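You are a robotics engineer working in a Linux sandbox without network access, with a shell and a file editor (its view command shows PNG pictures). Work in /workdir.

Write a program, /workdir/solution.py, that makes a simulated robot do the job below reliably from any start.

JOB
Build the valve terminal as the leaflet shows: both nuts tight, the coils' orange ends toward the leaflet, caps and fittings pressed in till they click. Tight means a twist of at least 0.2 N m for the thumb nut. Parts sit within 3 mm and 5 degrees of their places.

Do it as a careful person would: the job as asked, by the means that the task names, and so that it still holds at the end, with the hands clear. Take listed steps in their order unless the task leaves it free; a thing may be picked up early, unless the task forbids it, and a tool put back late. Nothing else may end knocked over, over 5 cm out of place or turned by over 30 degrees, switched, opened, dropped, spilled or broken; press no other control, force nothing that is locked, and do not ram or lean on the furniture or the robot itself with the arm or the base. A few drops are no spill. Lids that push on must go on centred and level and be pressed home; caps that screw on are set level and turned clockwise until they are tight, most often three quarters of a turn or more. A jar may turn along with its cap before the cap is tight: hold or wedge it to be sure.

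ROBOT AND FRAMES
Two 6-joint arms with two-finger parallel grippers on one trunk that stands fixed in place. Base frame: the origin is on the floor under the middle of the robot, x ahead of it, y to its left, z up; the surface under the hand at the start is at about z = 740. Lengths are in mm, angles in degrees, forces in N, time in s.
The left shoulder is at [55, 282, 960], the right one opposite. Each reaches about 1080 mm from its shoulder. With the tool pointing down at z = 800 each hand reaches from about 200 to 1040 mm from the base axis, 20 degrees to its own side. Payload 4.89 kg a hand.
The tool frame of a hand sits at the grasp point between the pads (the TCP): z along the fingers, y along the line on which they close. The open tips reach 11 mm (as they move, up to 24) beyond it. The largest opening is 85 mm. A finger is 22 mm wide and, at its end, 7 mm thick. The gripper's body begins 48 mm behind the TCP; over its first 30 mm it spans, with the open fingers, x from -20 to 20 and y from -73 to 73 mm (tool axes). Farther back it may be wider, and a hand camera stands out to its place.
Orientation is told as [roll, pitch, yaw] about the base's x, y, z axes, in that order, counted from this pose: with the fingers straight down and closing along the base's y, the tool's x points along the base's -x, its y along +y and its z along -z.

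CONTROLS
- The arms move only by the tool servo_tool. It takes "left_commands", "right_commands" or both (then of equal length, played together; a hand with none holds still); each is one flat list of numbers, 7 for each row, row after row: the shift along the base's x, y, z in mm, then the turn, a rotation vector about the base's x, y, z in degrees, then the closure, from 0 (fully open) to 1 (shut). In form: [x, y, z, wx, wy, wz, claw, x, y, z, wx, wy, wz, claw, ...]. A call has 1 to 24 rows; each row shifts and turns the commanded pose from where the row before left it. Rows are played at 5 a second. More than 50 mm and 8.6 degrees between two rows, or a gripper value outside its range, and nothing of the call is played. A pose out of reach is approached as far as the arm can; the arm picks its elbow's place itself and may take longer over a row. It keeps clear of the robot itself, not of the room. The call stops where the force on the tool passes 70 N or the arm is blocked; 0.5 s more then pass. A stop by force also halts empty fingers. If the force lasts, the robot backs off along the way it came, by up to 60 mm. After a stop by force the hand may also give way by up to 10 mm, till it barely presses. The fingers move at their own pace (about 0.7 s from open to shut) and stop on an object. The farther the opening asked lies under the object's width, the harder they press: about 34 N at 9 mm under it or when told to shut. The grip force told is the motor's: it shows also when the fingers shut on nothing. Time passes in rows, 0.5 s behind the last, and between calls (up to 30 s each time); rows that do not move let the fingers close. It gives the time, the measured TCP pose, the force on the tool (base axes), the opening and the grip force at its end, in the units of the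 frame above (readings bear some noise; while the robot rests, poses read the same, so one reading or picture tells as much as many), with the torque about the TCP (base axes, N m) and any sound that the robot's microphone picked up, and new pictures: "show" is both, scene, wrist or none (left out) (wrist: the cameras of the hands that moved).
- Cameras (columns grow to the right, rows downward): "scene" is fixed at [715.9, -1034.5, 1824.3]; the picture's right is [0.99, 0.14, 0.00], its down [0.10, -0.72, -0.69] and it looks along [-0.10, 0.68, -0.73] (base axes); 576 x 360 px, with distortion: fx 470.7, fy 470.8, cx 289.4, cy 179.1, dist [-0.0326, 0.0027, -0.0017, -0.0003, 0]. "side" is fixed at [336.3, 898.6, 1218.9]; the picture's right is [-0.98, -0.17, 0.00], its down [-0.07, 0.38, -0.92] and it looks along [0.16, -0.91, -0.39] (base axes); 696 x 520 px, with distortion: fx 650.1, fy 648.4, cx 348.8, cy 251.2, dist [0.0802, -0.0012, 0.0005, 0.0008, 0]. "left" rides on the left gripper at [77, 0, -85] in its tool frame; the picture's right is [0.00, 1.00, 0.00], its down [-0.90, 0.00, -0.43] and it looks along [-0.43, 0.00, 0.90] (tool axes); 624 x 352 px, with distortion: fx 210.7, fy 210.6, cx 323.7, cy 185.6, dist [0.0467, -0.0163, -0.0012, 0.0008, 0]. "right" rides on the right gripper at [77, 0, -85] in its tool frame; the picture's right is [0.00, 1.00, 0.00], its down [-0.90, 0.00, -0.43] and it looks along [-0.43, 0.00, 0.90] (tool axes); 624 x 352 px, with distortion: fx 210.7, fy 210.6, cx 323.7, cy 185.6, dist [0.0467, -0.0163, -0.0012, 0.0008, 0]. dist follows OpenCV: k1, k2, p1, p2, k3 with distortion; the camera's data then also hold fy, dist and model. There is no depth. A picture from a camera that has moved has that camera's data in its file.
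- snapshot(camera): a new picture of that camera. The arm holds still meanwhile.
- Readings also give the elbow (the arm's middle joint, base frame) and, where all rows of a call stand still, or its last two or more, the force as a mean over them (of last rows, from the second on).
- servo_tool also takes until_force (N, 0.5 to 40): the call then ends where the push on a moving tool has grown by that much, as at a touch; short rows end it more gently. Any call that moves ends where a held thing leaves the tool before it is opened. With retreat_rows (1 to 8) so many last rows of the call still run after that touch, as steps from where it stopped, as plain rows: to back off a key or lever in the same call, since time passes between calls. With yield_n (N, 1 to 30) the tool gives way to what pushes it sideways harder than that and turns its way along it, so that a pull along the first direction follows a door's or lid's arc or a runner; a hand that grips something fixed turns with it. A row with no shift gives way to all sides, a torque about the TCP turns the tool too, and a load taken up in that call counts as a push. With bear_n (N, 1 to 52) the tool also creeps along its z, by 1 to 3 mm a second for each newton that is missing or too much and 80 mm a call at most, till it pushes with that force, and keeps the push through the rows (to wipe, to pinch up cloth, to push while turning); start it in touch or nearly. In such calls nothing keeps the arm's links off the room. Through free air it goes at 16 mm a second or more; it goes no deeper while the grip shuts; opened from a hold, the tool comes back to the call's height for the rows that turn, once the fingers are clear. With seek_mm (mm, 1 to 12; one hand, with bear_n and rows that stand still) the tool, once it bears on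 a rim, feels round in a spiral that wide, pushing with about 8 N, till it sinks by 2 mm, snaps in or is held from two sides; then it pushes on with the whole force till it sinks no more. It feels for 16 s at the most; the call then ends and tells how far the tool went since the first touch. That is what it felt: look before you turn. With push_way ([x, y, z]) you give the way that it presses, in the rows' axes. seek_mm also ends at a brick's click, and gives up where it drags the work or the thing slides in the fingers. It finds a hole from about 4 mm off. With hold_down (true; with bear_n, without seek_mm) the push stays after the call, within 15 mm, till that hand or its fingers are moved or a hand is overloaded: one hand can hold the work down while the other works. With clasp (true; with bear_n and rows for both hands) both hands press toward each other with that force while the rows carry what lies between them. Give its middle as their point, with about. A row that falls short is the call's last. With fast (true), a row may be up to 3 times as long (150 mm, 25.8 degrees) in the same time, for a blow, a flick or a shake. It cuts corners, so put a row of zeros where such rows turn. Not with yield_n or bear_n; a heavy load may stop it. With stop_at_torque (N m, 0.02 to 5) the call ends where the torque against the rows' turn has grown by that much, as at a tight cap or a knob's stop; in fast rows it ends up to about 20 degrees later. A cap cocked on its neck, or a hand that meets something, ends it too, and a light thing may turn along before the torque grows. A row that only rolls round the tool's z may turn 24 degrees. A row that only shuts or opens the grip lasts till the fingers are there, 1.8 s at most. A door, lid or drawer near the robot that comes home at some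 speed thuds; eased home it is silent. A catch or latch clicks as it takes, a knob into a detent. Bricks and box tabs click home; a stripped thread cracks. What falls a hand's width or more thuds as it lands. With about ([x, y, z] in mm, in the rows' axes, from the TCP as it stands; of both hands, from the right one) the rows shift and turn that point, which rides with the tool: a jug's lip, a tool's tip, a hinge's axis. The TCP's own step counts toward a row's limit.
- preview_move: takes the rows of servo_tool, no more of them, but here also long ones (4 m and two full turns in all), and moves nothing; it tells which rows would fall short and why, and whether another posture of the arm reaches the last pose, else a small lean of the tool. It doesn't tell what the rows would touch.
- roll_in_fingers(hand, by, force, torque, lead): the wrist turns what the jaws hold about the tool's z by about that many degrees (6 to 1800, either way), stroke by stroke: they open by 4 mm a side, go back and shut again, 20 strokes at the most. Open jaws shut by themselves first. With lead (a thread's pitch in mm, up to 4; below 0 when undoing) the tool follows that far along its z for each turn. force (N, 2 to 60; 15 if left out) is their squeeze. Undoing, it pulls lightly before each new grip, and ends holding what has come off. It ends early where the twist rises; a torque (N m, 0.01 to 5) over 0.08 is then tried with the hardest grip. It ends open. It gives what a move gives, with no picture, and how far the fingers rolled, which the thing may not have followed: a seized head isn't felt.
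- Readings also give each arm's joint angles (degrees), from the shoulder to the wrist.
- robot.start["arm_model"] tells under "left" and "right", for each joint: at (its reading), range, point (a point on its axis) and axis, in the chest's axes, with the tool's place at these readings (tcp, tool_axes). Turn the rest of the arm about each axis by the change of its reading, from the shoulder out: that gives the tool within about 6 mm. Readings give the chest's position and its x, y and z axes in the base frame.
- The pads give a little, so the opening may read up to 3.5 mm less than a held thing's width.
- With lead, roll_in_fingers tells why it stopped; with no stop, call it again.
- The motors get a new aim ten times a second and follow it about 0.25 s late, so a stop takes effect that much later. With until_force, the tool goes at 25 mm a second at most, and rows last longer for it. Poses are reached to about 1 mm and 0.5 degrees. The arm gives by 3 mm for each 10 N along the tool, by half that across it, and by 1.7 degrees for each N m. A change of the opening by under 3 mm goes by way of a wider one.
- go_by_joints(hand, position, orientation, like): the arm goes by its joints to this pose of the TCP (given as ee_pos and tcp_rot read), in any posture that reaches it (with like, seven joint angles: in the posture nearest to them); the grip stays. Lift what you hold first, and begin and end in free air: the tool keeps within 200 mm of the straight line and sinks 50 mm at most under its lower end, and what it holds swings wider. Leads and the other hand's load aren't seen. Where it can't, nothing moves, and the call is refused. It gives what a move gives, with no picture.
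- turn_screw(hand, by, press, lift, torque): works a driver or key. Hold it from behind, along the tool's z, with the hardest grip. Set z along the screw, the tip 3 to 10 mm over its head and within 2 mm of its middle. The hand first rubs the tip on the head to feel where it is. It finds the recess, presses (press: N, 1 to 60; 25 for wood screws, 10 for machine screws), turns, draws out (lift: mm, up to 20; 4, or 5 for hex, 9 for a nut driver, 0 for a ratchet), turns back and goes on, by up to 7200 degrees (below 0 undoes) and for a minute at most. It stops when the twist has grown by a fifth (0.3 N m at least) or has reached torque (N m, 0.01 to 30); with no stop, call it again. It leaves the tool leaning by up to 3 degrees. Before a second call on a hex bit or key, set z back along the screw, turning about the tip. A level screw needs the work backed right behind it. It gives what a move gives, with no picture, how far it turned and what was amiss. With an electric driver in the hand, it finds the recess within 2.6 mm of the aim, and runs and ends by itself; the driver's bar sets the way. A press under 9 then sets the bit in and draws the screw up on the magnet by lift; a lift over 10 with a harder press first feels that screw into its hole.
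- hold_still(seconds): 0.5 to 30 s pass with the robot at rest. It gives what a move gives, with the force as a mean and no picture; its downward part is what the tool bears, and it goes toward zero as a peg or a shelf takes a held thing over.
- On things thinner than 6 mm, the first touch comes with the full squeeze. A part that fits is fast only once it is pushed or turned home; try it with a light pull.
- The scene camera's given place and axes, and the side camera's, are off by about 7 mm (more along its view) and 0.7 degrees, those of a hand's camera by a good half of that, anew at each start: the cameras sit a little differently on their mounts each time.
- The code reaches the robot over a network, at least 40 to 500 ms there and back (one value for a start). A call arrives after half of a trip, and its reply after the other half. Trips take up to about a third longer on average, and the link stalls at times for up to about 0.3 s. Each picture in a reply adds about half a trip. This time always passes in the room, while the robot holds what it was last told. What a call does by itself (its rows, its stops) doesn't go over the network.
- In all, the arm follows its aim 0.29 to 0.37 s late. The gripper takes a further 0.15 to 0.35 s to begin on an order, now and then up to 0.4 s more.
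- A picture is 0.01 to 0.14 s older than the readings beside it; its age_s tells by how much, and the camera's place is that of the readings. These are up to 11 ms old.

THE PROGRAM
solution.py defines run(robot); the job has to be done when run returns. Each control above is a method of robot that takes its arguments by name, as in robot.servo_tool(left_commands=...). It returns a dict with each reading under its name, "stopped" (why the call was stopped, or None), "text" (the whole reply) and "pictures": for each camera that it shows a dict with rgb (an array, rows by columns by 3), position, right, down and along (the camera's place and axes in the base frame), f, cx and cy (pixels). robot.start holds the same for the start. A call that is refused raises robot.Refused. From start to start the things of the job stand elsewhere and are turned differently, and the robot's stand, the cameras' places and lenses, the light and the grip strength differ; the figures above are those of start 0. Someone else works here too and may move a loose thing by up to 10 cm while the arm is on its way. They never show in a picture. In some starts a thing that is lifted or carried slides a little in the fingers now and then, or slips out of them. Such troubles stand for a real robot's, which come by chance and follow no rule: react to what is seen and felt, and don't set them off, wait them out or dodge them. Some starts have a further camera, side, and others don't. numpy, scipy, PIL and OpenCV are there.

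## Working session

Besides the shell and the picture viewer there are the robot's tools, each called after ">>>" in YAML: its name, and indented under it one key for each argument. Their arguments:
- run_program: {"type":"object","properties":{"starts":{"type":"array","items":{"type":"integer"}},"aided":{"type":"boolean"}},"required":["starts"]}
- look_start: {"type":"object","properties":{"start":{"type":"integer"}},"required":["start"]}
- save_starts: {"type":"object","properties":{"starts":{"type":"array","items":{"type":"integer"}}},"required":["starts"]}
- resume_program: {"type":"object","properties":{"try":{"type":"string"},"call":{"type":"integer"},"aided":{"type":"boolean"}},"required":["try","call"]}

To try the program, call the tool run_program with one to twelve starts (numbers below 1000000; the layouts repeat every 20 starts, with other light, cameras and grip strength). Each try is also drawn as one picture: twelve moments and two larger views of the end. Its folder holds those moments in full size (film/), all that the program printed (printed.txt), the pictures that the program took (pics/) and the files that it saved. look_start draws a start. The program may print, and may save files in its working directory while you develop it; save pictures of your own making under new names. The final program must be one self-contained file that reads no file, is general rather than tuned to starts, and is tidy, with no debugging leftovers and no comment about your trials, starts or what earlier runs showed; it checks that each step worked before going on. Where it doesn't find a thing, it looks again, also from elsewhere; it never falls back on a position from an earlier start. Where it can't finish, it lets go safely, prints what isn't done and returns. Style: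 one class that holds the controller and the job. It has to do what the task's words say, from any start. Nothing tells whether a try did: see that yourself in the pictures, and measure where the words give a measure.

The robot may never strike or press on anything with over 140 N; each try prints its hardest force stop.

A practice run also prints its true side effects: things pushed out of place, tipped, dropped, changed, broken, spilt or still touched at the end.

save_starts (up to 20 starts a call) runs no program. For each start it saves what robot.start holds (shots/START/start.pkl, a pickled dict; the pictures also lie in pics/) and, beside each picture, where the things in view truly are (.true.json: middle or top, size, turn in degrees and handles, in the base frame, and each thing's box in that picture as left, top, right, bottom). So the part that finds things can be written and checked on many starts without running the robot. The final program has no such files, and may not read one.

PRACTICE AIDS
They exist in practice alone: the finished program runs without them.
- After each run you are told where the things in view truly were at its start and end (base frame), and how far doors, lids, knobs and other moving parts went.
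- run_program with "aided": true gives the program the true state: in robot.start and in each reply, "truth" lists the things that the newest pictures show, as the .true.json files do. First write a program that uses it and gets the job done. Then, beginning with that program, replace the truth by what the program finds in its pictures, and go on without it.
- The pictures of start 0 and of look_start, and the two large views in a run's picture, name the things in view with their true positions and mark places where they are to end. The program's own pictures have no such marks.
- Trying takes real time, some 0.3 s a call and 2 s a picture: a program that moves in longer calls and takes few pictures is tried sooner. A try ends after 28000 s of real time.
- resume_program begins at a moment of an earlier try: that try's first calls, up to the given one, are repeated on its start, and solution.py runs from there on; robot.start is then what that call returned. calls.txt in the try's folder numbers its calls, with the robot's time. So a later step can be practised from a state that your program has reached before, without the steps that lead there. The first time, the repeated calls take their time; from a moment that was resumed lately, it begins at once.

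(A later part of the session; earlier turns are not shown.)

```bash
cd /workdir; ls; wc -l src/*
```

```text
dev
pics
runs
shots
solution.py
src
src_v1
src_v2
start0
tmp
  136 src/a_geom.py
  232 src/b_models.py
  155 src/c_see.py
  152 src/d_ctrl.py
  206 src/e_find.py
  125 src/f_plan.py
  119 src/g_job.py
  421 src/h_hand.py
 1546 total
```

```bash
cd /workdir; cat src/a_geom* src/b_models*
```

```text
"""Builds the valve terminal: finds the parts with the hand cameras, plans grasps clear of the room, seats and checks them."""
import re
from functools import lru_cache
from itertools import product
from types import SimpleNamespace as NS

import cv2
import numpy as np
from numpy.linalg import inv, norm
from scipy.ndimage import maximum_filter1d
from scipy.spatial import KDTree
from scipy.spatial.transform import Rotation

HANDS = ('left', 'right')
SIDE = {'left': 1, 'right': -1}
DOWN = np.diag([-1.0, 1.0, -1.0])
UP = np.array([0.0, 0.0, 1.0])
FULL_WIDTH, TABLE_HEIGHT = 85.3, 740.0
LENS, LENS_AXIS = np.array([77.0, 0.0, -85.0]), np.array([-0.43, 0.0, 0.9])


def turn(*vector):
    return Rotation.from_rotvec(vector, degrees=True).as_matrix()


def rotvec(rotation):
    return Rotation.from_matrix(rotation).as_rotvec(degrees=True)


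def frame(place=(0, 0, 0), rotation=np.eye(3)):
    pose = np.eye(4)
    pose[:3, :3], pose[:3, 3] = rotation, place
    return pose


def twist(vector):
    return frame(vector[:3], turn(*vector[3:]))


def raised(pose, height):
    return frame((0, 0, height)) @ pose


def apply(pose, points):
    """Points carried by one pose, or by each of a stack of poses."""
    return np.asarray(points) @ np.swapaxes(pose[..., :3, :3], -1, -2) + (pose[:, None, :3, 3] if pose.ndim == 3 else pose[:3, 3])


def unit(vectors):
    return vectors / (norm(vectors, axis=-1, keepdims=True) + 1e-12)


def wrap(angle):
    return (angle + 180) % 360 - 180


def swing(start, end):
    """The shortest turn that takes one direction to another."""
    axis = np.cross(start, end)
    return turn(*unit(axis) * np.degrees(np.arctan2(norm(axis), np.dot(start, end))))


def heading(pose):
    return np.degrees(np.arctan2(pose[1, 0], pose[0, 0]))


def box(paint, x0, x1, y0, y1, z0, z1):
    ring = np.array([[x0, y0], [x1, y0], [x1, y1], [x0, y1]], float)
    return paint, np.c_[ring, [z0] * 4], np.c_[ring, [z1] * 4]


def rod(paint, radius, z0, z1, at=(0, 0), top=None, along_x=False, sides=20):
    angles = np.arange(sides) * 2 * np.pi / sides
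    ring = np.c_[np.cos(angles), np.sin(angles)] * (1 + 3.3 / sides ** 2)
    low, high = np.c_[ring * radius + at, [z0] * sides], np.c_[ring * (top or radius) + at, [z1] * sides]
    return (paint, low[:, [2, 0, 1]], high[:, [2, 0, 1]]) if along_x else (paint, low, high)


def spot(paint, radius, z, at=(0, 0)):
    return rod(paint, radius, z, z + 0.1, at, sides=12)


def shape(*solids):
    """Corners, faces and edges of a thing made of convex prisms."""
    corners, normals, offsets, ends, faces, owner, first = [], [], [], [], [], [], []
    for index, (_, low, high) in enumerate(solids):
        count, corner0, face0 = len(low), sum(map(len, corners)), sum(map(len, normals))
        i = np.arange(count)
        j = (i + 1) % count
        top = np.cross(low[1] - low[0], low[2] - low[1])
        corners.append(np.vstack([low, high]))
        normals.append(unit(np.vstack([np.cross(low[j] - low, high - low), -top, top])))
        offsets.append((normals[-1] * np.vstack([low, low[0], high[0]])).sum(1))
        ends.append(np.vstack([np.c_[i, j], np.c_[i, j] + count, np.c_[j, j + count]]) + corner0)
        faces.append(np.vstack([np.c_[i, [count] * count], np.c_[i, [count + 1] * count], np.c_[i, j]]) + face0)
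        owner.append(np.c_[[index] * 3 * count, np.repeat([0, 1, 2], count)])
        first.append(face0)
    model = NS(solids=solids, corners=np.vstack(corners), normals=np.vstack(normals), offsets=np.concatenate(offsets),
               ends=np.vstack(ends), faces=np.vstack(faces), first=np.array(first), paints=np.array([s[0] for s in solids]))
    model.owner, model.tier = np.vstack(owner).T
    model.sharp = (model.normals[model.faces[:, 0]] * model.normals[model.faces[:, 1]]).sum(1) < 0.4
    model.flat = np.array([norm(high[0] - low[0]) < 0.3 for _, low, high in solids])
    model.middles = np.array([(low.mean(0) + high.mean(0)) / 2 for _, low, high in solids])
    return model


def cast(model, pose, origin, directions):
    """How far each ray runs before it meets each solid of a model."""
    origin = (origin - pose[:3, 3]) @ pose[:3, :3]
    slope = (directions @ (pose[:3, :3] @ model.normals.T)).astype(np.float32)
    with np.errstate(divide='ignore', invalid='ignore'):
        run = (model.offsets - model.normals @ origin).astype(np.float32) / slope
    enter = np.maximum.reduceat(np.where(slope < 0, run, -np.inf), model.first, axis=1)
    leave = np.minimum.reduceat(np.where(slope >= 0, run, np.inf), model.first, axis=1)
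    return np.where((enter < leave) & (enter > 0), enter, np.inf)


def project(view, points):
    local = (points - view.pose[:3, 3]) @ view.pose[:3, :3]
    depth = np.maximum(local[..., 2], 2)
    x, y = local[..., 0] / depth, local[..., 1] / depth
    k1, k2, p1, p2, k3 = view.dist
    r2 = np.minimum(x * x + y * y, 3.6)
    gain = 1 + r2 * (k1 + r2 * (k2 + r2 * k3))
    return np.stack([x * gain + 2 * p1 * x * y + p2 * (r2 + 2 * x * x),
                     y * gain + 2 * p2 * x * y + p1 * (r2 + 2 * y * y)], -1) * view.focal + view.centre


def sample(image, pixels):
    pixels = np.clip(pixels, -1e4, 1e4).astype(np.float32)
    return cv2.remap(image, pixels[..., 0], pixels[..., 1], cv2.INTER_LINEAR, borderMode=cv2.BORDER_REPLICATE)


def tip_reach(width):
    """How far the finger tips stand beyond the TCP at this opening."""
    return np.sqrt(57.5 ** 2 - (width / 2 - 5.7) ** 2) - 33


def valve(paint, ports):
    return shape(box(paint, -40, 40, -13, 13, 0, 28.1), rod('olive', 4.4, 28.1, 63, (26, 0), sides=12),
                 *[spot('hole', 2.9, 28.1, (x, 0)) for x in (4, -29)],
                 *[rod('metal', 4.3, -52, -40, (y, 14), along_x=True, sides=12) for y in ports])


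def tray(paint, length, width, *contents):
    x, y = length / 2, width / 2
    rims = ((-x, x, -y, 3 - y), (-x, x, y - 3, y), (-x, 3 - x, -y, y), (x - 3, x, -y, y))
    return shape(box(paint, 3 - x, x - 3, 3 - y, y - 3, 0, TRAY_FLOOR), *[box(paint, *rim, 0, TRAY_RIM) for rim in rims], *contents)


def leaflet():
    """A leaning sheet on its stand; the origin is the middle of its lower edge."""
    ring = np.array([[0, 0], [142, 257], [189, 0]], float)
    return shape(('paper', np.insert(ring, 1, -210, axis=1), np.insert(ring, 1, 210, axis=1)))


def fingers(width):
    """Finger tips, fingers, outer and inner links and palm, as limits of boxes in the tool frame."""
    half, tip = width / 2, tip_reach(width)
    one_side = ((11, half, half + 7.5, tip - 7, tip), (11, half, half + 13, tip - 41, tip - 7),
                (14, half, half + 33, -80, tip - 41), (20, half - 2, half + 14, -80, tip - 45))
    return [(-x, x, *sorted([side * y0, side * y1]), z0, z1) for side in (1, -1) for x, y0, y1, z0, z1 in one_side] + [(-21, 21, -44, 44, -80, -48)]


@lru_cache(None)
def hand_points(width):
    """Points all over the hand, its camera and its wrist, the densest on the fingers."""
    bulk = [(-16, 16, -70, 70, -105, -62), (55, 105, -32, 32, -125, -70), (-58, 60, -35, 35, -125, -80), (-45, 45, -45, 45, -200, -100)]
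    points = []
    for limits in fingers(width) + bulk:
        low, high = np.reshape(limits, (3, 2)).T
        gap = 4 if high[0] == 11 else 8 if low[2] == -80 else 15
        grid = np.stack(np.meshgrid(*[np.linspace(a, b, int((b - a) / gap) + 2) for a, b in zip(low, high)]), -1).reshape(-1, 3)
        points.append(grid[((grid == low) | (grid == high)).any(1)])
    return np.vstack(points)


ROWS = (75, 25, -25, -75)
PORTS = ((24, 156), (-24, 156), (24, -158), (-30, -158))
STUDS = ((-12.5, 116), (-12.5, -116))
DECK, TRAY_FLOOR, TRAY_RIM, RACK_TOP, STEM = 24, 4, 9, 18, 15
CUP_TRAY = (90, -496, -DECK)
RACK_HOLES = ((55, 22), (55, -22), (8, 0), (-48, 0))
MODELS = {
    'blue valve': valve('blue', (0,)),
    'white valve': valve('white', (6.3, -6.3)),
    'bar': shape(box('steel', -130, 130, -9, 9, 0, 10), *[spot('hole', 3.5, 10, (x, 0)) for x in (116, -116)]),
    'nut': shape(rod('brass', 12.5, 5, 15.1), rod('brass', 7, 0, 5), spot('hole', 3.2, 15.1), spot('hole', 3.2, -0.1)),
    'coil': shape(box('black', -13, 13, -11.8, 11.8, 0, 26.1), box('orange', 13, 25.1, -9.8, 9.8, 5, 21.5),
                  spot('hole', 4.8, 26.1), spot('hole', 4.8, -0.1), spot('dial', 1.9, 21.5, (21.4, 0))),
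    'cap': shape(rod('red', 9.5, 0, 13.8, top=8.1), spot('hole', 4.8, -0.1)),
    'silencer': shape(rod('brown', 7.7, 20.7, 49.6, top=6.4), rod('black', 7.8, 15, 20.7), rod('black', 3.2, 0, 15, sides=12)),
    'gauge': shape(rod('black', 19.6, 26, 46), rod('dial', 18.6, 46, 46.2), rod('brass', 6.5, 15, 26), rod('metal', 3, 0, 15, sides=12)),
    'green fitting': shape(rod('green', 8.6, 15, 32.6, top=8.1), rod('metal', 4.8, 32.6, 46), rod('metal', 3, 0, 15, sides=12)),
    'manifold': shape(box('metal', -48, 48, -180, 180, -DECK, 0), *[box('gasket', -40, 40, y - 12.8, y + 12.8, 0, 0.1) for y in ROWS],
                      *[spot('disc', 3.5, 0.1, (x, y)) for x in (-12.5, 18, 31) for y in ROWS], *[spot('ring', 7.3, 0, at) for at in PORTS]),
    'posts': shape(*[rod('metal', radius, 0, height, at, sides=8) for at in STUDS for radius, height in ((7, 28), (3.2, 55))],
                   *[rod('metal', 2.7, 0, 10, (x, y), sides=8) for x in (4, -29) for y in ROWS], box('metal', -13, 13, -203, 203, -DECK, 8 - DECK)),
    'surroundings': shape(box('wall', 438, 700, -900, 900, -DECK, 900), box('wall', 30, 440, -900, -570, -DECK, 190),
                          box('wall', -100, 30, -900, -660, -DECK, 190)),
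    'cup tray': tray('light', 242, 101, *[rod('cup', 20, TRAY_FLOOR, 33, (x, 0)) for x in (-72, 0, 72)]),
    'leaflet': leaflet(),
    'long tray': tray('light', 370, 84),
    'dark tray': tray('dark', 260, 151),
    'yellow tray': tray('yellow', 161, 151),
    'rack': shape(box('beige', -75, 75, -38, 38, 0, RACK_TOP), *[spot('hole', 4, RACK_TOP, at) for at in RACK_HOLES]),
}
ROUND = ('nut', 'cap', 'silencer', 'gauge', 'green fitting')
FITTINGS = ('silencer', 'gauge', 'green fitting')
TRAYS = ('long tray', 'dark tray', 'yellow tray')
FURNITURE = ('leaflet', *TRAYS, 'rack')
SURE_MERIT, FAIR_MERIT, LEAST_MERIT = 0.52, 0.4, 0.27
KEY_SOLIDS = {'blue valve': (0,), 'white valve': (0, 1), 'coil': (1,), 'gauge': (0, 1)}
# The mark that tells top from underside: its place, the same place on the other face, how far beside it the face is plain,
# and from how far it can be made out.
MARKS = {'coil': ((21.4, 0, 21.5), (21.4, 0, 5), 5.5, 250), 'cap': ((0, 0, 0), (0, 0, 13.8), 6.5, 400)}
NEEDLE = 135
EDGE_SIGN = {'gasket': 1, 'disc': -1, 'ring': 1, 'hole': 1}

# Hue and its spread, then the ranges of saturation and value, once the table has its reference colour.
TABLE_COLOUR = np.array([127, 140, 151])
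PAINTS = {
    'red': (1, 7, .38, 1, .12, .95), 'orange': (22, 6, .45, 1, .25, .95), 'brass': (44, 7, .42, .8, .15, 1.1),
    'dull brass': (42, 6, .5, .8, .15, .55), 'brown': (37, 5, .35, .65, .14, .5), 'olive': (56, 14, .16, .42, .2, .7),
    'green': (137, 14, .22, .8, .12, .65), 'blue': (214, 6, .45, 1, .14, .9), 'white': (0, 999, 0, .07, .24, 1),
    'dial': (0, 999, 0, .09, .52, 1.2), 'black': (0, 999, 0, 1, .01, .25), 'hole': (0, 999, 0, 1, .01, .2),
    'steel': (215, 200, 0, .14, .13, .36), 'light': (0, 999, 0, .04, .45, .75), 'dark': (0, 999, 0, .05, .22, .42),
    'yellow': (42, 5, .55, 1, .5, .95), 'beige': (45, 12, .11, .2, .35, .85), 'paper': (45, 40, .03, .12, .4, .85),
}


def likeness(rgb, paint):
    """How well colours agree with paints (rows of PAINTS), from 0 to 1."""
    hue, saturation, value = np.moveaxis(cv2.cvtColor(rgb, cv2.COLOR_RGB2HSV), -1, 0)
    middle, spread, s0, s1, v0, v1 = np.moveaxis(np.asarray(paint, np.float32), -1, 0)
    value = value / 255 + 1e-3
    misfit = (wrap(hue - middle) / spread) ** 2 + ((saturation - np.clip(saturation, s0, s1)) / 0.045) ** 2
    return np.exp(-0.5 * (misfit + (np.log(value / np.clip(value, v0, v1)) / 0.18) ** 2))


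def surface(solid, count, rng):
    """Random points on a prism, their normals and the prism's area."""
    _, low, high = solid
    low_next, high_next = np.roll(low, -1, 0), np.roll(high, -1, 0)
    facets = np.concatenate([np.stack(np.broadcast_arrays(*corners), 1) for corners in (
        (low, low_next, high), (low_next, high_next, high), (low.mean(0), low_next, low), (high.mean(0), high, high_next))])
    normals = np.cross(facets[:, 1] - facets[:, 0], facets[:, 2] - facets[:, 0])
    areas = norm(normals, axis=1) / 2
    chosen = rng.choice(len(areas), count, p=areas / areas.sum())
    points = (facets[chosen] * rng.dirichlet([1, 1, 1], count)[..., None]).sum(1)
    return points, unit(normals[chosen]), areas.sum()


def stencils(model, body=48, rim=24, count=160):
    """For many viewing directions: points on the painted faces, and pairs of points astride the silhouette."""
    rng = np.random.default_rng(0)
    painted = [index for index, paint in enumerate(model.paints) if paint in PAINTS]
    points, normals, areas = zip(*[surface(model.solids[index], 300, rng) for index in painted])
    points, normals, weights, owner = np.vstack(points), np.vstack(normals), np.repeat(areas, 300) ** 0.7, np.repeat(painted, 300)
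    height = 1 - (2 * np.arange(count) + 1) / count
    angle = np.arange(count) * np.pi * (3 - np.sqrt(5))
    directions = np.c_[np.sqrt(1 - height ** 2)[:, None] * np.c_[np.cos(angle), np.sin(angle)], height]
    middle, size = model.corners.mean(0), np.ptp(model.corners, axis=0).max()
    colours = np.array([PAINTS.get(paint, PAINTS['hole']) for paint in model.paints], np.float32)
    places, paints, step = [], [], 1.8 + size / 120
    for direction in directions:
        eye = middle + direction * (250 + 2 * size)
        met = cast(model, np.eye(4), eye, unit(points - eye)).min(1)
        chance = weights * np.maximum(normals @ direction, 0) * (met > norm(points - eye, axis=1) - 0.05) + 1e-9
        inside = rng.choice(len(points), body, p=chance / chance.sum())
        view = NS(pose=frame(eye, swing(UP, -direction)), focal=np.array([500, 500]), centre=np.array([0, 0]), dist=np.zeros(5))
        edge, pixels, normal, solid = outline(view, model, np.eye(4), gap=np.clip(size / 20, 1, 8))
        outward = np.c_[normal, 0 * solid] @ view.pose[:3, :3].T * step
        chance = np.isinf(cast(model, np.eye(4), eye, unit(edge + outward - eye)).min(1)) * np.isin(solid, painted) + 1e-9
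        pairs = np.searchsorted(np.cumsum(chance) / chance.sum(), (np.arange(rim) + 0.5) / rim)
        places.append(np.vstack([points[inside], (edge - outward)[pairs], (edge + outward)[pairs]]))
        paints.append(colours[np.r_[owner[inside], solid[pairs], solid[pairs]]])
    return NS(directions=directions, places=np.array(places), paints=np.array(paints), middle=middle, body=body, rim=rim)


@lru_cache(None)
def skin(kind):
    """Points all over a part."""
    rng, model = np.random.default_rng(0), MODELS[kind]
    return np.vstack([model.corners[::3], *[surface(solid, 120, rng)[0] for solid, flat in zip(model.solids, model.flat) if not flat]])


def within(kind, points, margin):
    """Which points, in a part's own frame, lie inside it or less than the margin outside."""
    model = MODELS[kind]
    return (np.maximum.reduceat(points @ model.normals.T - model.offsets, model.first, axis=-1) < margin).any(-1)


def overlap(kind, pose, other_kind, other_pose):
    between = inv(other_pose) @ pose
    return max(within(other_kind, apply(between, skin(kind)), -1).mean(), within(kind, apply(inv(between), skin(other_kind)), -1).mean()) > 0.04 or \
        norm(apply(between, MODELS[kind].middles[0]) - MODELS[other_kind].middles[0]) < 10


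# For each kind of part: how far above its seat it is clear of it, the height of its top, the opening at which the finger tips
# can touch that top, whether it clicks, and where it may be gripped (solid, axis along which the fingers close, extra cost).
KINDS = {
    'blue valve': NS(lead=13, top=28.1, straddle=0, clicks=False, zones=((0, 1, 0), (1, 0, 7))),
    'white valve': NS(lead=13, top=28.1, straddle=0, clicks=False, zones=((0, 1, 0), (1, 0, 7))),
    'bar': NS(lead=30, top=10, straddle=0, clicks=False, zones=((0, 1, 0), (0, 2, 3))),
    'nut': NS(lead=20, top=15, straddle=10, clicks=False, zones=((0, 1, 0),)),
    'coil': NS(lead=39, top=26, straddle=14, clicks=False, zones=((0, 1, 0), (0, 0, 1.5), (0, 2, 3))),
    'cap': NS(lead=13, top=13.4, straddle=0, clicks=True, zones=((0, 1, 0),)),
    'silencer': NS(lead=19, top=50, straddle=0, clicks=True, zones=((0, 1, 0),)),
    'gauge': NS(lead=19, top=46, straddle=0, clicks=True, zones=((0, 1, 0),)),
    'green fitting': NS(lead=19, top=46, straddle=0, clicks=True, zones=((0, 1, 0),)),
}
NUT_TRAVEL, NUT_TORQUE, TIGHT = 5.3, 0.32, 0.2

# The leaflet's steps: each part and its seat in the manifold's frame, whose x points to the leaflet.
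STEPS = [
    *[(kind, frame((0, y, 0))) for kind, y in zip(('blue valve', 'white valve', 'white valve', 'blue valve'), ROWS)],
    ('bar', frame((STUDS[0][0], 0, 28.2), turn(0, 0, 90))),
    *[('nut', frame((*at, 38.3))) for at in STUDS],
    *[('coil', frame((26, y, 28.3))) for y in ROWS],
    *[('cap', frame((26, y, 54.3))) for y in ROWS],
    *[(kind, frame((*at, -14.5))) for kind, at in zip(('silencer', 'silencer', 'gauge', 'green fitting'), PORTS)],
]
CELL, MAP_CORNER, MAP_SIZE = 1.5, np.array([100.0, -900.0]), (760, 1200)
MARGINS, MARGIN_COSTS = (0.5, 2, 4.5, 8, 14), (np.inf, 9, 3.5, 1.2, 0.35, 0)
LEAST_GAP, LOOK_RISE, MOST_TROUBLES = 2.5, 65, 15
WRIST, WRIST_LINK, WRIST_OFFSET, LONGEST = 242, 100, 127, 808


def likewise(kind, pose):
    """The poses of a part that cannot be told from this one."""
    if kind in ROUND and abs(pose[2, 2]) < 0.99:
        axis = pose[:3, 2]
        level = unit(np.cross(UP, axis))
        pose = frame(pose[:3, 3], np.c_[np.cross(level, axis), level, axis])
    return pose @ np.array([frame(rotation=turn(0, 0, yaw)) for yaw in range(0, 360, 15 if kind in ROUND else 180 if kind == 'bar' else 360)])


@lru_cache(None)
def grasps(kind):
    """Tool poses in a part's frame that grip it, the firmest first."""
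    model, found = MODELS[kind], []
    for solid, axis, extra in KINDS[kind].zones:
        corners = np.vstack(model.solids[solid][1:])
        if (kind, axis) == ('coil', 0):
            corners = model.corners
        low, high = corners.min(0), corners.max(0)
        centre, size, closing = (low + high) / 2, high - low, np.eye(3)[axis]
        extent = size * (1 - closing) * ([0, 0, 1] if len(model.solids[solid][1]) > 4 else 1)
        contact = centre + np.stack(np.meshgrid(*[np.linspace(-e / 2, e / 2, int(e) + 1) for e in extent]), -1).reshape(-1, 3)
        width, tip = size[axis], tip_reach(size[axis])
        near = hand_points(round(width + 2 * LEAST_GAP))
        near = near[near[:, 2] > -60][::2]
        straight = -UP if axis < 2 else np.eye(3)[1]
        shifts = (0, -3, 3, -6, 6, -9, 9) if size.max() < 50 else (0, -8, 8, -16, 16, -25, 25)
        for sign, angle, shift, depth in product((1,) if kind in ROUND else (1, -1), range(0, 360, 15), shifts, (10, 7, 4, 2, 0, -2, -5)):
            along = turn(*closing * angle) @ straight
            rotation = np.c_[np.cross(sign * closing, along), sign * closing, along]
            tool = frame(centre - rotation @ [shift, 0, tip - depth], rotation)
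            touched = (contact - tool[:3, 3]) @ rotation
            touched = touched[(abs(touched[:, 0]) < 10) & (touched[:, 2] < tip - 1) & (touched[:, 2] > tip - 36)]
            hold = len(touched) ** (1 / np.count_nonzero(extent))
            if hold >= 6:
                weight = (centre - tool[:3, 3]) @ rotation
                cost = extra + 12 / hold + (touched[:, 0].mean() / 6) ** 2 + (weight[0] / 20) ** 2
                if not within(kind, apply(tool, near[:: 1 if extra else 5]), 0.5).any():
                    found.append(NS(tool=tool, width=width, cost=cost))
    return sorted(found, key=lambda grasp: grasp.cost)
```

```bash
cd /workdir; cat src/c_see* src/d_ctrl*
```

```text
def shown(view, pixels):
    """Whether pixels lie in the picture and are not behind the hand."""
    if not hasattr(view, 'open'):
        return np.ones(pixels.shape[:-1], bool)
    index = np.clip(np.rint(pixels), 0, np.array(view.open.shape[::-1]) - 1).astype(int)
    return view.open[index[..., 1], index[..., 0]] > 0


def outline(view, model, pose, others=(), gap=1.5):
    """Points on the edges of a model that a view shows, their pixels, outward normals in the picture and solids."""
    eye = view.pose[:3, 3]
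    front = (model.normals @ ((eye - pose[:3, 3]) @ pose[:3, :3]) > model.offsets)[model.faces]
    seen = (front[:, 0] != front[:, 1]) | (front.all(1) & model.sharp)
    edges = np.flatnonzero(np.where(model.flat[model.owner], (model.tier < 2) & front[:, 1], seen))
    ends = apply(pose, model.corners)[model.ends[edges]]
    lengths = np.minimum(norm(project(view, ends[:, 1]) - project(view, ends[:, 0]), axis=1), 700)
    run = np.r_[0, np.cumsum(lengths)]
    stations = np.arange(gap / 2, run[-1], gap)
    index = np.searchsorted(run, stations, 'right') - 1
    along, owner = (ends[:, 1] - ends[:, 0])[index], model.owner[edges[index]]
    points = ends[index, 0] + along * ((stations - run[index]) / lengths[index])[:, None]
    pixels, directions = project(view, points), unit(points - eye)
    depth = cast(model, pose, eye, directions)
    depth[np.arange(len(owner)), owner] = np.inf
    depth[:, model.flat] = np.inf
    depth = np.hstack([depth, *[cast(*other, eye, directions) for other in others]]).min(1)
    keep = shown(view, pixels) & (depth > norm(points - eye, axis=1) - 0.3)
    points, pixels, along, owner = points[keep], pixels[keep], along[keep], owner[keep]
    normal = unit(project(view, points + along * 1e-3) - pixels)[:, ::-1] * [1, -1]
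    normal *= np.sign(((pixels - project(view, apply(pose, model.middles[owner]))) * normal).sum(1) + 1e-9)[:, None]
    return points, pixels, normal, owner


def edge_misses(view, model, pose, reach, others=()):
    """For each outline point: how a shift of it moves its picture, how far off the nearest true edge is, and how clear that is."""
    points, pixels, normal, owner = outline(view, model, pose, others)
    if not len(points):
        return points, points, np.zeros(0), np.zeros(0)
    steps = np.arange(-reach - 1, reach + 1.01, 0.5)
    profile = sample(view.image, pixels[:, None] + normal[:, None] * steps[:, None])
    slope = profile[:, 2:] - profile[:, :-2]
    sign = np.array([EDGE_SIGN.get(paint, 0) for paint in model.paints])[owner, None]
    slope = np.where(sign == 0, norm(slope, axis=2), slope.sum(2) * sign * 0.58)
    peaks = (slope[:, 1:-1] >= slope[:, :-2]) & (slope[:, 1:-1] > slope[:, 2:])
    best = np.argmax(np.where(peaks, slope[:, 1:-1], 0) * np.exp(-(steps[2:-2] / reach) ** 2), 1)
    row = np.arange(len(best))
    before, peak, after = (slope[row, best + k] for k in range(3))
    miss = steps[best + 2] + 0.25 * np.clip((before - after) / np.minimum(before - 2 * peak + after, -1e-6), -1, 1)
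    pull = np.stack([((project(view, points + 0.01 * axis) - pixels) * normal).sum(1) * 100 for axis in np.eye(3)], 1)
    return points, pull, miss, peaks[row, best] * np.maximum(peak, 0) ** 2 / (peak ** 2 + 64)


def levers(pose, points, pull):
    """How the pictures of points move with a shift and a turn of a frame."""
    pull = pull @ pose[:3, :3]
    return np.c_[pull, np.radians(np.cross(apply(inv(pose), points), pull))]


def robust_step(matrix, miss, weight, scale, slack, drift):
    """Least squares that discounts outliers and keeps the whole drift within about the slack; also the share of edges met."""
    step, prior = np.zeros(len(drift)), np.diag(1 / np.square(slack, dtype=float))
    for _ in range(6):
        trust = weight / (1 + ((matrix @ step - miss) / scale) ** 2)
        step = np.linalg.solve(matrix.T @ (matrix * trust[:, None]) + prior, matrix.T @ (trust * miss) - prior @ drift)
    return step, (weight * np.exp(-((matrix @ step - miss) / 0.7) ** 2)).sum() / max(len(miss), 1)


def fit(views, model, pose, slack, others=(), reaches=(4, 3, 2, 1.5), axes=None):
    """Draws a model onto the edges in the views. The slack counts along and about the given axes, by default the base's."""
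    pivot = frame(apply(pose, model.middles[0])) if axes is None else axes
    held, drift, quality = inv(pivot) @ pose, np.zeros(6), 0.0
    for reach in reaches:
        points, pull, miss, weight = map(np.concatenate, zip(*[edge_misses(view, model, pivot @ held, reach, others) for view in views]))
        step, quality = robust_step(levers(pivot, points, pull), miss, weight, reach / 4, slack, drift)
        pivot, drift = pivot @ twist(step), drift + step
    return pivot @ held, quality


def resemblance(views, model, poses, others=()):
    """How much the views look like the model at each pose: the right paints inside, and contrast along the silhouette."""
    if not hasattr(model, 'stencils'):
        model.stencils = stencils(model)
    sheet = model.stencils
    body, rim = slice(sheet.body), slice(sheet.body, sheet.body + sheet.rim)
    sums = np.zeros((4, len(poses)))
    for view in views:
        eye = view.pose[:3, 3]
        towards = eye - apply(poses, sheet.middle[None])[:, 0]
        index = (np.einsum('pji,pj->pi', poses[:, :3, :3], towards) @ sheet.directions.T).argmax(1)
        points = apply(poses, sheet.places[index])
        pixels = project(view, points)
        colours, seen = sample(view.image, pixels), shown(view, pixels)
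        for other in others:
            met = cast(*other, eye, unit(points - eye).reshape(-1, 3)).min(1).reshape(seen.shape)
            seen &= (met > norm(points - eye, axis=2) - 3) | (np.arange(seen.shape[1]) >= rim.stop)
        like = likeness(colours, sheet.paints[index])
        inner, outer = colours[:, rim], colours[:, rim.stop:]
        contrast = 1 - np.exp(-(norm(inner - outer, axis=2) / (0.06 * norm(inner + outer, axis=2) + 6)) ** 2)
        border = contrast * (0.4 + 0.6 * like[:, rim]) * (1 - 0.25 * like[:, rim.stop:])
        astride = seen[:, rim] & seen[:, rim.stop:]
        sums += np.array([(like * seen)[:, body].mean(1), seen[:, body].mean(1), (border * astride).mean(1), astride.mean(1)]) / norm(towards, axis=1) ** 2
    doubt = 0.08 / min(norm(view.pose[:3, 3] - poses[0, :3, 3]) for view in views) ** 2
    return sums[0] / (sums[1] + doubt) * (0.2 + 0.8 * sums[2] / (sums[3] + doubt))


def merit(views, kind, pose, share, others=()):
    """How sure it is that a thing is at a pose, given the share of its edges that were met."""
    value = resemblance(views, MODELS[kind], pose[None], others)[0] * (0.35 + share)
    if kind in MARKS and abs(pose[2, 2]) > 0.8:
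        marked, plain, radius, limit = MARKS[kind]
        on_top = apply(pose, marked)[2] > apply(pose, plain)[2]
        points = apply(pose, np.add(marked if on_top else plain, [[0, 0, 0], [0, radius, 0], [0, -radius, 0]]))
        contrasts = []
        for view in views:
            pixels, towards = project(view, points), view.pose[:3, 3] - points[0]
            if shown(view, pixels).all() and norm(towards) < limit * unit(towards)[2]:
                centre, *beside = sample(view.image, pixels[None])[0]
                contrasts.append(min(norm(centre - colour) / norm(centre + colour + 10) for colour in beside))
        there = 1 - np.exp(-(np.mean(contrasts or [0]) / 0.08) ** 2)
        value *= 0.5 + 0.5 * ((there if on_top else 1 - there) if contrasts else pose[2, 2] > 0)
    return value


def read_dial(views, pose):
    """Turns a gauge's pose about its axis so that the needle lies as the leaflet shows it."""
    angles = np.radians(np.arange(360))
    points = apply(pose, np.stack(np.broadcast_arrays(*np.outer([np.cos(angles), np.sin(angles)], np.arange(6, 13)).reshape(2, 360, -1), 46.3), -1))
    redness = np.zeros(360)
    for view in views:
        pixels = project(view, points)
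        if unit(view.pose[:3, 3] - points[0, 0]) @ pose[:3, 2] > 0.5:
            colours = sample(view.image, pixels)
            redness += ((colours[..., 0] - colours[..., 1]) * shown(view, pixels)).mean(1) / norm(view.pose[:3, 3] - points[0, 0])
    redness = sum(np.roll(redness, shift) for shift in range(-4, 5))
    return pose @ frame(rotation=turn(0, 0, redness.argmax() - NEEDLE)) if redness.any() else pose


def restings(kind):
    """Turns that put a thing on each side that it can rest on."""
    sides = [np.eye(3), turn(90, 0, 0), turn(180, 0, 0), turn(-90, 0, 0), turn(0, 90, 0), turn(0, -90, 0)]
    return sides[:1 if kind in FURNITURE else 2 if kind == 'bar' else 3 if kind in ROUND else 6]


def tilt(pose):
    return np.degrees(np.arccos(np.clip(pose[2, 2], -1, 1)))


def lowest(kind, poses):
    return apply(poses, MODELS[kind].corners)[..., 2].min(-1)


def middle(kind, pose):
    return apply(pose, MODELS[kind].middles[0])


class ValveTerminal:
    """Drives the two arms and builds the terminal."""

    class Trouble(Exception):
        """A step went wrong and has to be tried again."""

    def __init__(self, robot):
        self.robot, self.reply, self.heard = robot, robot.start, ''
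        self.random = np.random.default_rng(0)
        chest = np.array(robot.start['chest position'], float)
        self.shoulder = {hand: chest + [60, 420 * SIDE[hand], 0] for hand in HANDS}
        self.claw = {hand: 0.0 for hand in HANDS}
        self.mount, self.balance = {}, {hand: np.ones(3, np.float32) for hand in HANDS}
        self.deck, self.table, self.fixtures, self.calibrated = None, TABLE_HEIGHT, {}, False
        self.parts = [NS(kind=kind, seat=seat, pose=None, merit=0, seated=False) for kind, seat in STEPS]
        self.busy, self.load, self.parked = None, None, set()
        self.failed_picks, self.disputed, self.focus = [], [], None

    # Moving

    def tool(self, hand):
        return frame(self.reply[hand + '_ee_pos'], Rotation.from_euler('xyz', self.reply[hand + '_tcp_rot'], degrees=True).as_matrix() @ DOWN)

    def width(self, hand):
        return float(np.clip(self.reply[hand + '_grip_width'], 0, FULL_WIDTH))

    def attitude(self, hand, pose):
        """A tool pose as place, lean and yaw, the yaw counted within the range of the last joint."""
        lean, arm = swing(-UP, pose[:3, 2]), self.posture(hand, pose)
        yaw = heading(lean.T @ pose[:3, :3] @ DOWN)
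        return np.r_[pose[:3, 3], rotvec(lean)[:2], arm.roll + arm.pan + wrap(yaw - arm.roll - arm.pan)]

    def pose_of(self, attitude):
        return frame(attitude[:3], turn(*attitude[3:5], 0) @ turn(0, 0, attitude[5]) @ DOWN)

    def servo(self, hand, rows, show=False, **options):
        """Plays rows of shifts and turns. Gives why they were stopped, or None."""
        for first in range(0, len(rows), 24):
            numbers = [float(number) for row in rows[first:first + 24] for number in (*row, self.claw[hand])]
            pictures = {'show': 'wrist'} if show and first + 24 >= len(rows) else {}
            self.reply = self.robot.servo_tool(**{hand + '_commands': numbers}, **options, **pictures)
            self.heard += ''.join(line for line in self.reply['text'].split('\n') if 'heard' in line)
            if self.reply['stopped']:
                break
        if self.load and self.load.hand == hand and self.width(hand) < 0.5 * self.load.width:
            part, self.load = self.load.part, None
            raise self.Trouble(f'the {part.kind} slipped out of the fingers')
        return self.reply['stopped']

    def follow(self, hand, corners, step=45, still=1, **options):
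        """Goes from where the tool is through these attitudes."""
        path = [self.attitude(hand, self.tool(hand))]
        for corner in corners:
            change = abs(corner - path[-1])
            if change.max() > 0.02:
                count = int(max(norm(change[:3]) / step, (norm(change[3:5]) + change[5]) / 8)) + 1
                path += list(np.linspace(path[-1], corner, count + 1)[1:])
        poses = [self.pose_of(attitude) for attitude in path]
        rows = [[*(after[:3, 3] - before[:3, 3]), *rotvec(after[:3, :3] @ before[:3, :3].T)] for before, after in zip(poses, poses[1:])]
        return self.servo(hand, rows + [[0] * 6] * max(still, not rows), **options)

    def move(self, hand, goal, **options):
        return self.follow(hand, [self.attitude(hand, goal)], **options)

    def lower(self, hand, goal, force=5, step=4):
        """Goes straight to a pose, but stops at a touch."""
        return self.move(hand, goal, step=step, still=0, until_force=force)

    def lift(self, hand, height, **options):
        return self.move(hand, raised(self.tool(hand), height), **{'step': 15, **options})

    def trim(self, hand, goal, within=0.45):
        """Takes out the error that a move has left."""
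        for _ in range(4):
            tool = self.tool(hand)
            shift, rotation = goal[:3, 3] - tool[:3, 3], rotvec(goal[:3, :3] @ tool[:3, :3].T)
            if norm(shift * [1, 1, 0.5]) < within and norm(rotation) < 0.4:
                break
            if norm(shift) > 8 or norm(rotation) > 4:
                self.move(hand, goal, step=20)
            else:
                self.servo(hand, [[*shift * 0.8, *rotation * 0.8], [0] * 6])

    def travel(self, hand, goal, **options):
        """Goes to a pose over everything in between, the other hand out of the way."""
        other = HANDS[hand == 'left']
        if other not in self.parked:
            self.park(other)
        self.busy = hand
        self.parked.discard(hand)
        for _ in range(2):
            stopped = self.follow(hand, self.route(hand, goal), **options)
            if stopped:
                self.lift(hand, 30)
                raise self.Trouble(f'a move was stopped: {stopped}')
            if norm((self.tool(hand) - goal)[:3, 3]) < 12:
                return
        raise self.Trouble('a pose is out of reach')

    def park(self, hand):
        goal = frame((430, 560 * SIDE[hand], self.table + 260), DOWN)
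        self.follow(hand, self.route(hand, goal) if self.deck is not None else [self.attitude(hand, goal)])
        self.parked.add(hand)

    def set_opening(self, hand, width):
        """Sets the opening that the next rows ask for."""
        self.claw[hand] = float(np.clip(1 - width / FULL_WIDTH, 0, 1))

    def open_to(self, hand, width):
        self.set_opening(hand, width)
        self.servo(hand, [[0] * 6])

    # Looking

    def look(self, hand):
        """A view from the hand's camera where it is now."""
        picture = (self.reply.get('pictures') or {}).get(hand) or self.robot.snapshot(camera=hand)['pictures'][hand]
        tool, axes = self.tool(hand), Rotation.from_matrix(np.c_[picture['right'], picture['down'], picture['along']]).as_matrix()
        view = NS(hand=hand, tool=tool, width=self.width(hand), wrist=frame(tool[:3, 3], axes), rgb=picture['rgb'],
                  focal=np.array([picture['f'], picture.get('fy', picture['f'])]), centre=np.array([picture['cx'], picture['cy']]),
                  dist=np.array(picture.get('dist', np.zeros(5)), float))
        self.mount.setdefault(hand, inv(view.wrist) @ frame(picture['position'], axes))
        return self.develop(view)

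    def develop(self, view):
        """Gives a view its place, its colours and its mask of the hand, by the camera's present calibration."""
        view.pose = view.wrist @ self.mount[view.hand]
        view.image = cv2.GaussianBlur(view.rgb.astype(np.float32), (0, 0), 0.5) * self.balance[view.hand]
        view.open = np.zeros(view.rgb.shape[:2], np.uint8)
        view.open[3:-3, 3:-3] = 1
        for limits in fingers(view.width):
            corners = np.vstack(box('black', *np.add(limits, [-1, 1] * 3))[1:])
            cv2.fillConvexPoly(view.open, cv2.convexHull(np.rint(project(view, apply(view.tool, corners))).astype(np.int32)), 0)
        return view

    def look_from(self, hand, pose):
        """A view from this tool pose, or from as near to it as is clear and within reach."""
        obstacles = self.obstacles(self.things())
        for _ in range(40):
            if self.posture(hand, pose).stretch > LONGEST - 10:
                pose = frame(10 * unit((self.shoulder[hand] - pose[:3, 3]) * [1, 1, 0])) @ pose
            elif self.room(obstacles, raised(pose, -15)[None], 0)[0] < len(MARGINS):
                pose = frame((-7, 0, 7)) @ pose
        self.set_opening(hand, 0)
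        self.travel(hand, pose, still=2, show=True)
        return self.look(hand)

    def look_at(self, hand, place, yaw, lean, distance):
        rotation = turn(*lean, 0) @ turn(0, 0, yaw) @ DOWN
        return self.look_from(hand, frame(place - rotation @ (LENS + distance * unit(np.array([-0.3, 0, 0.95]))), rotation))
```

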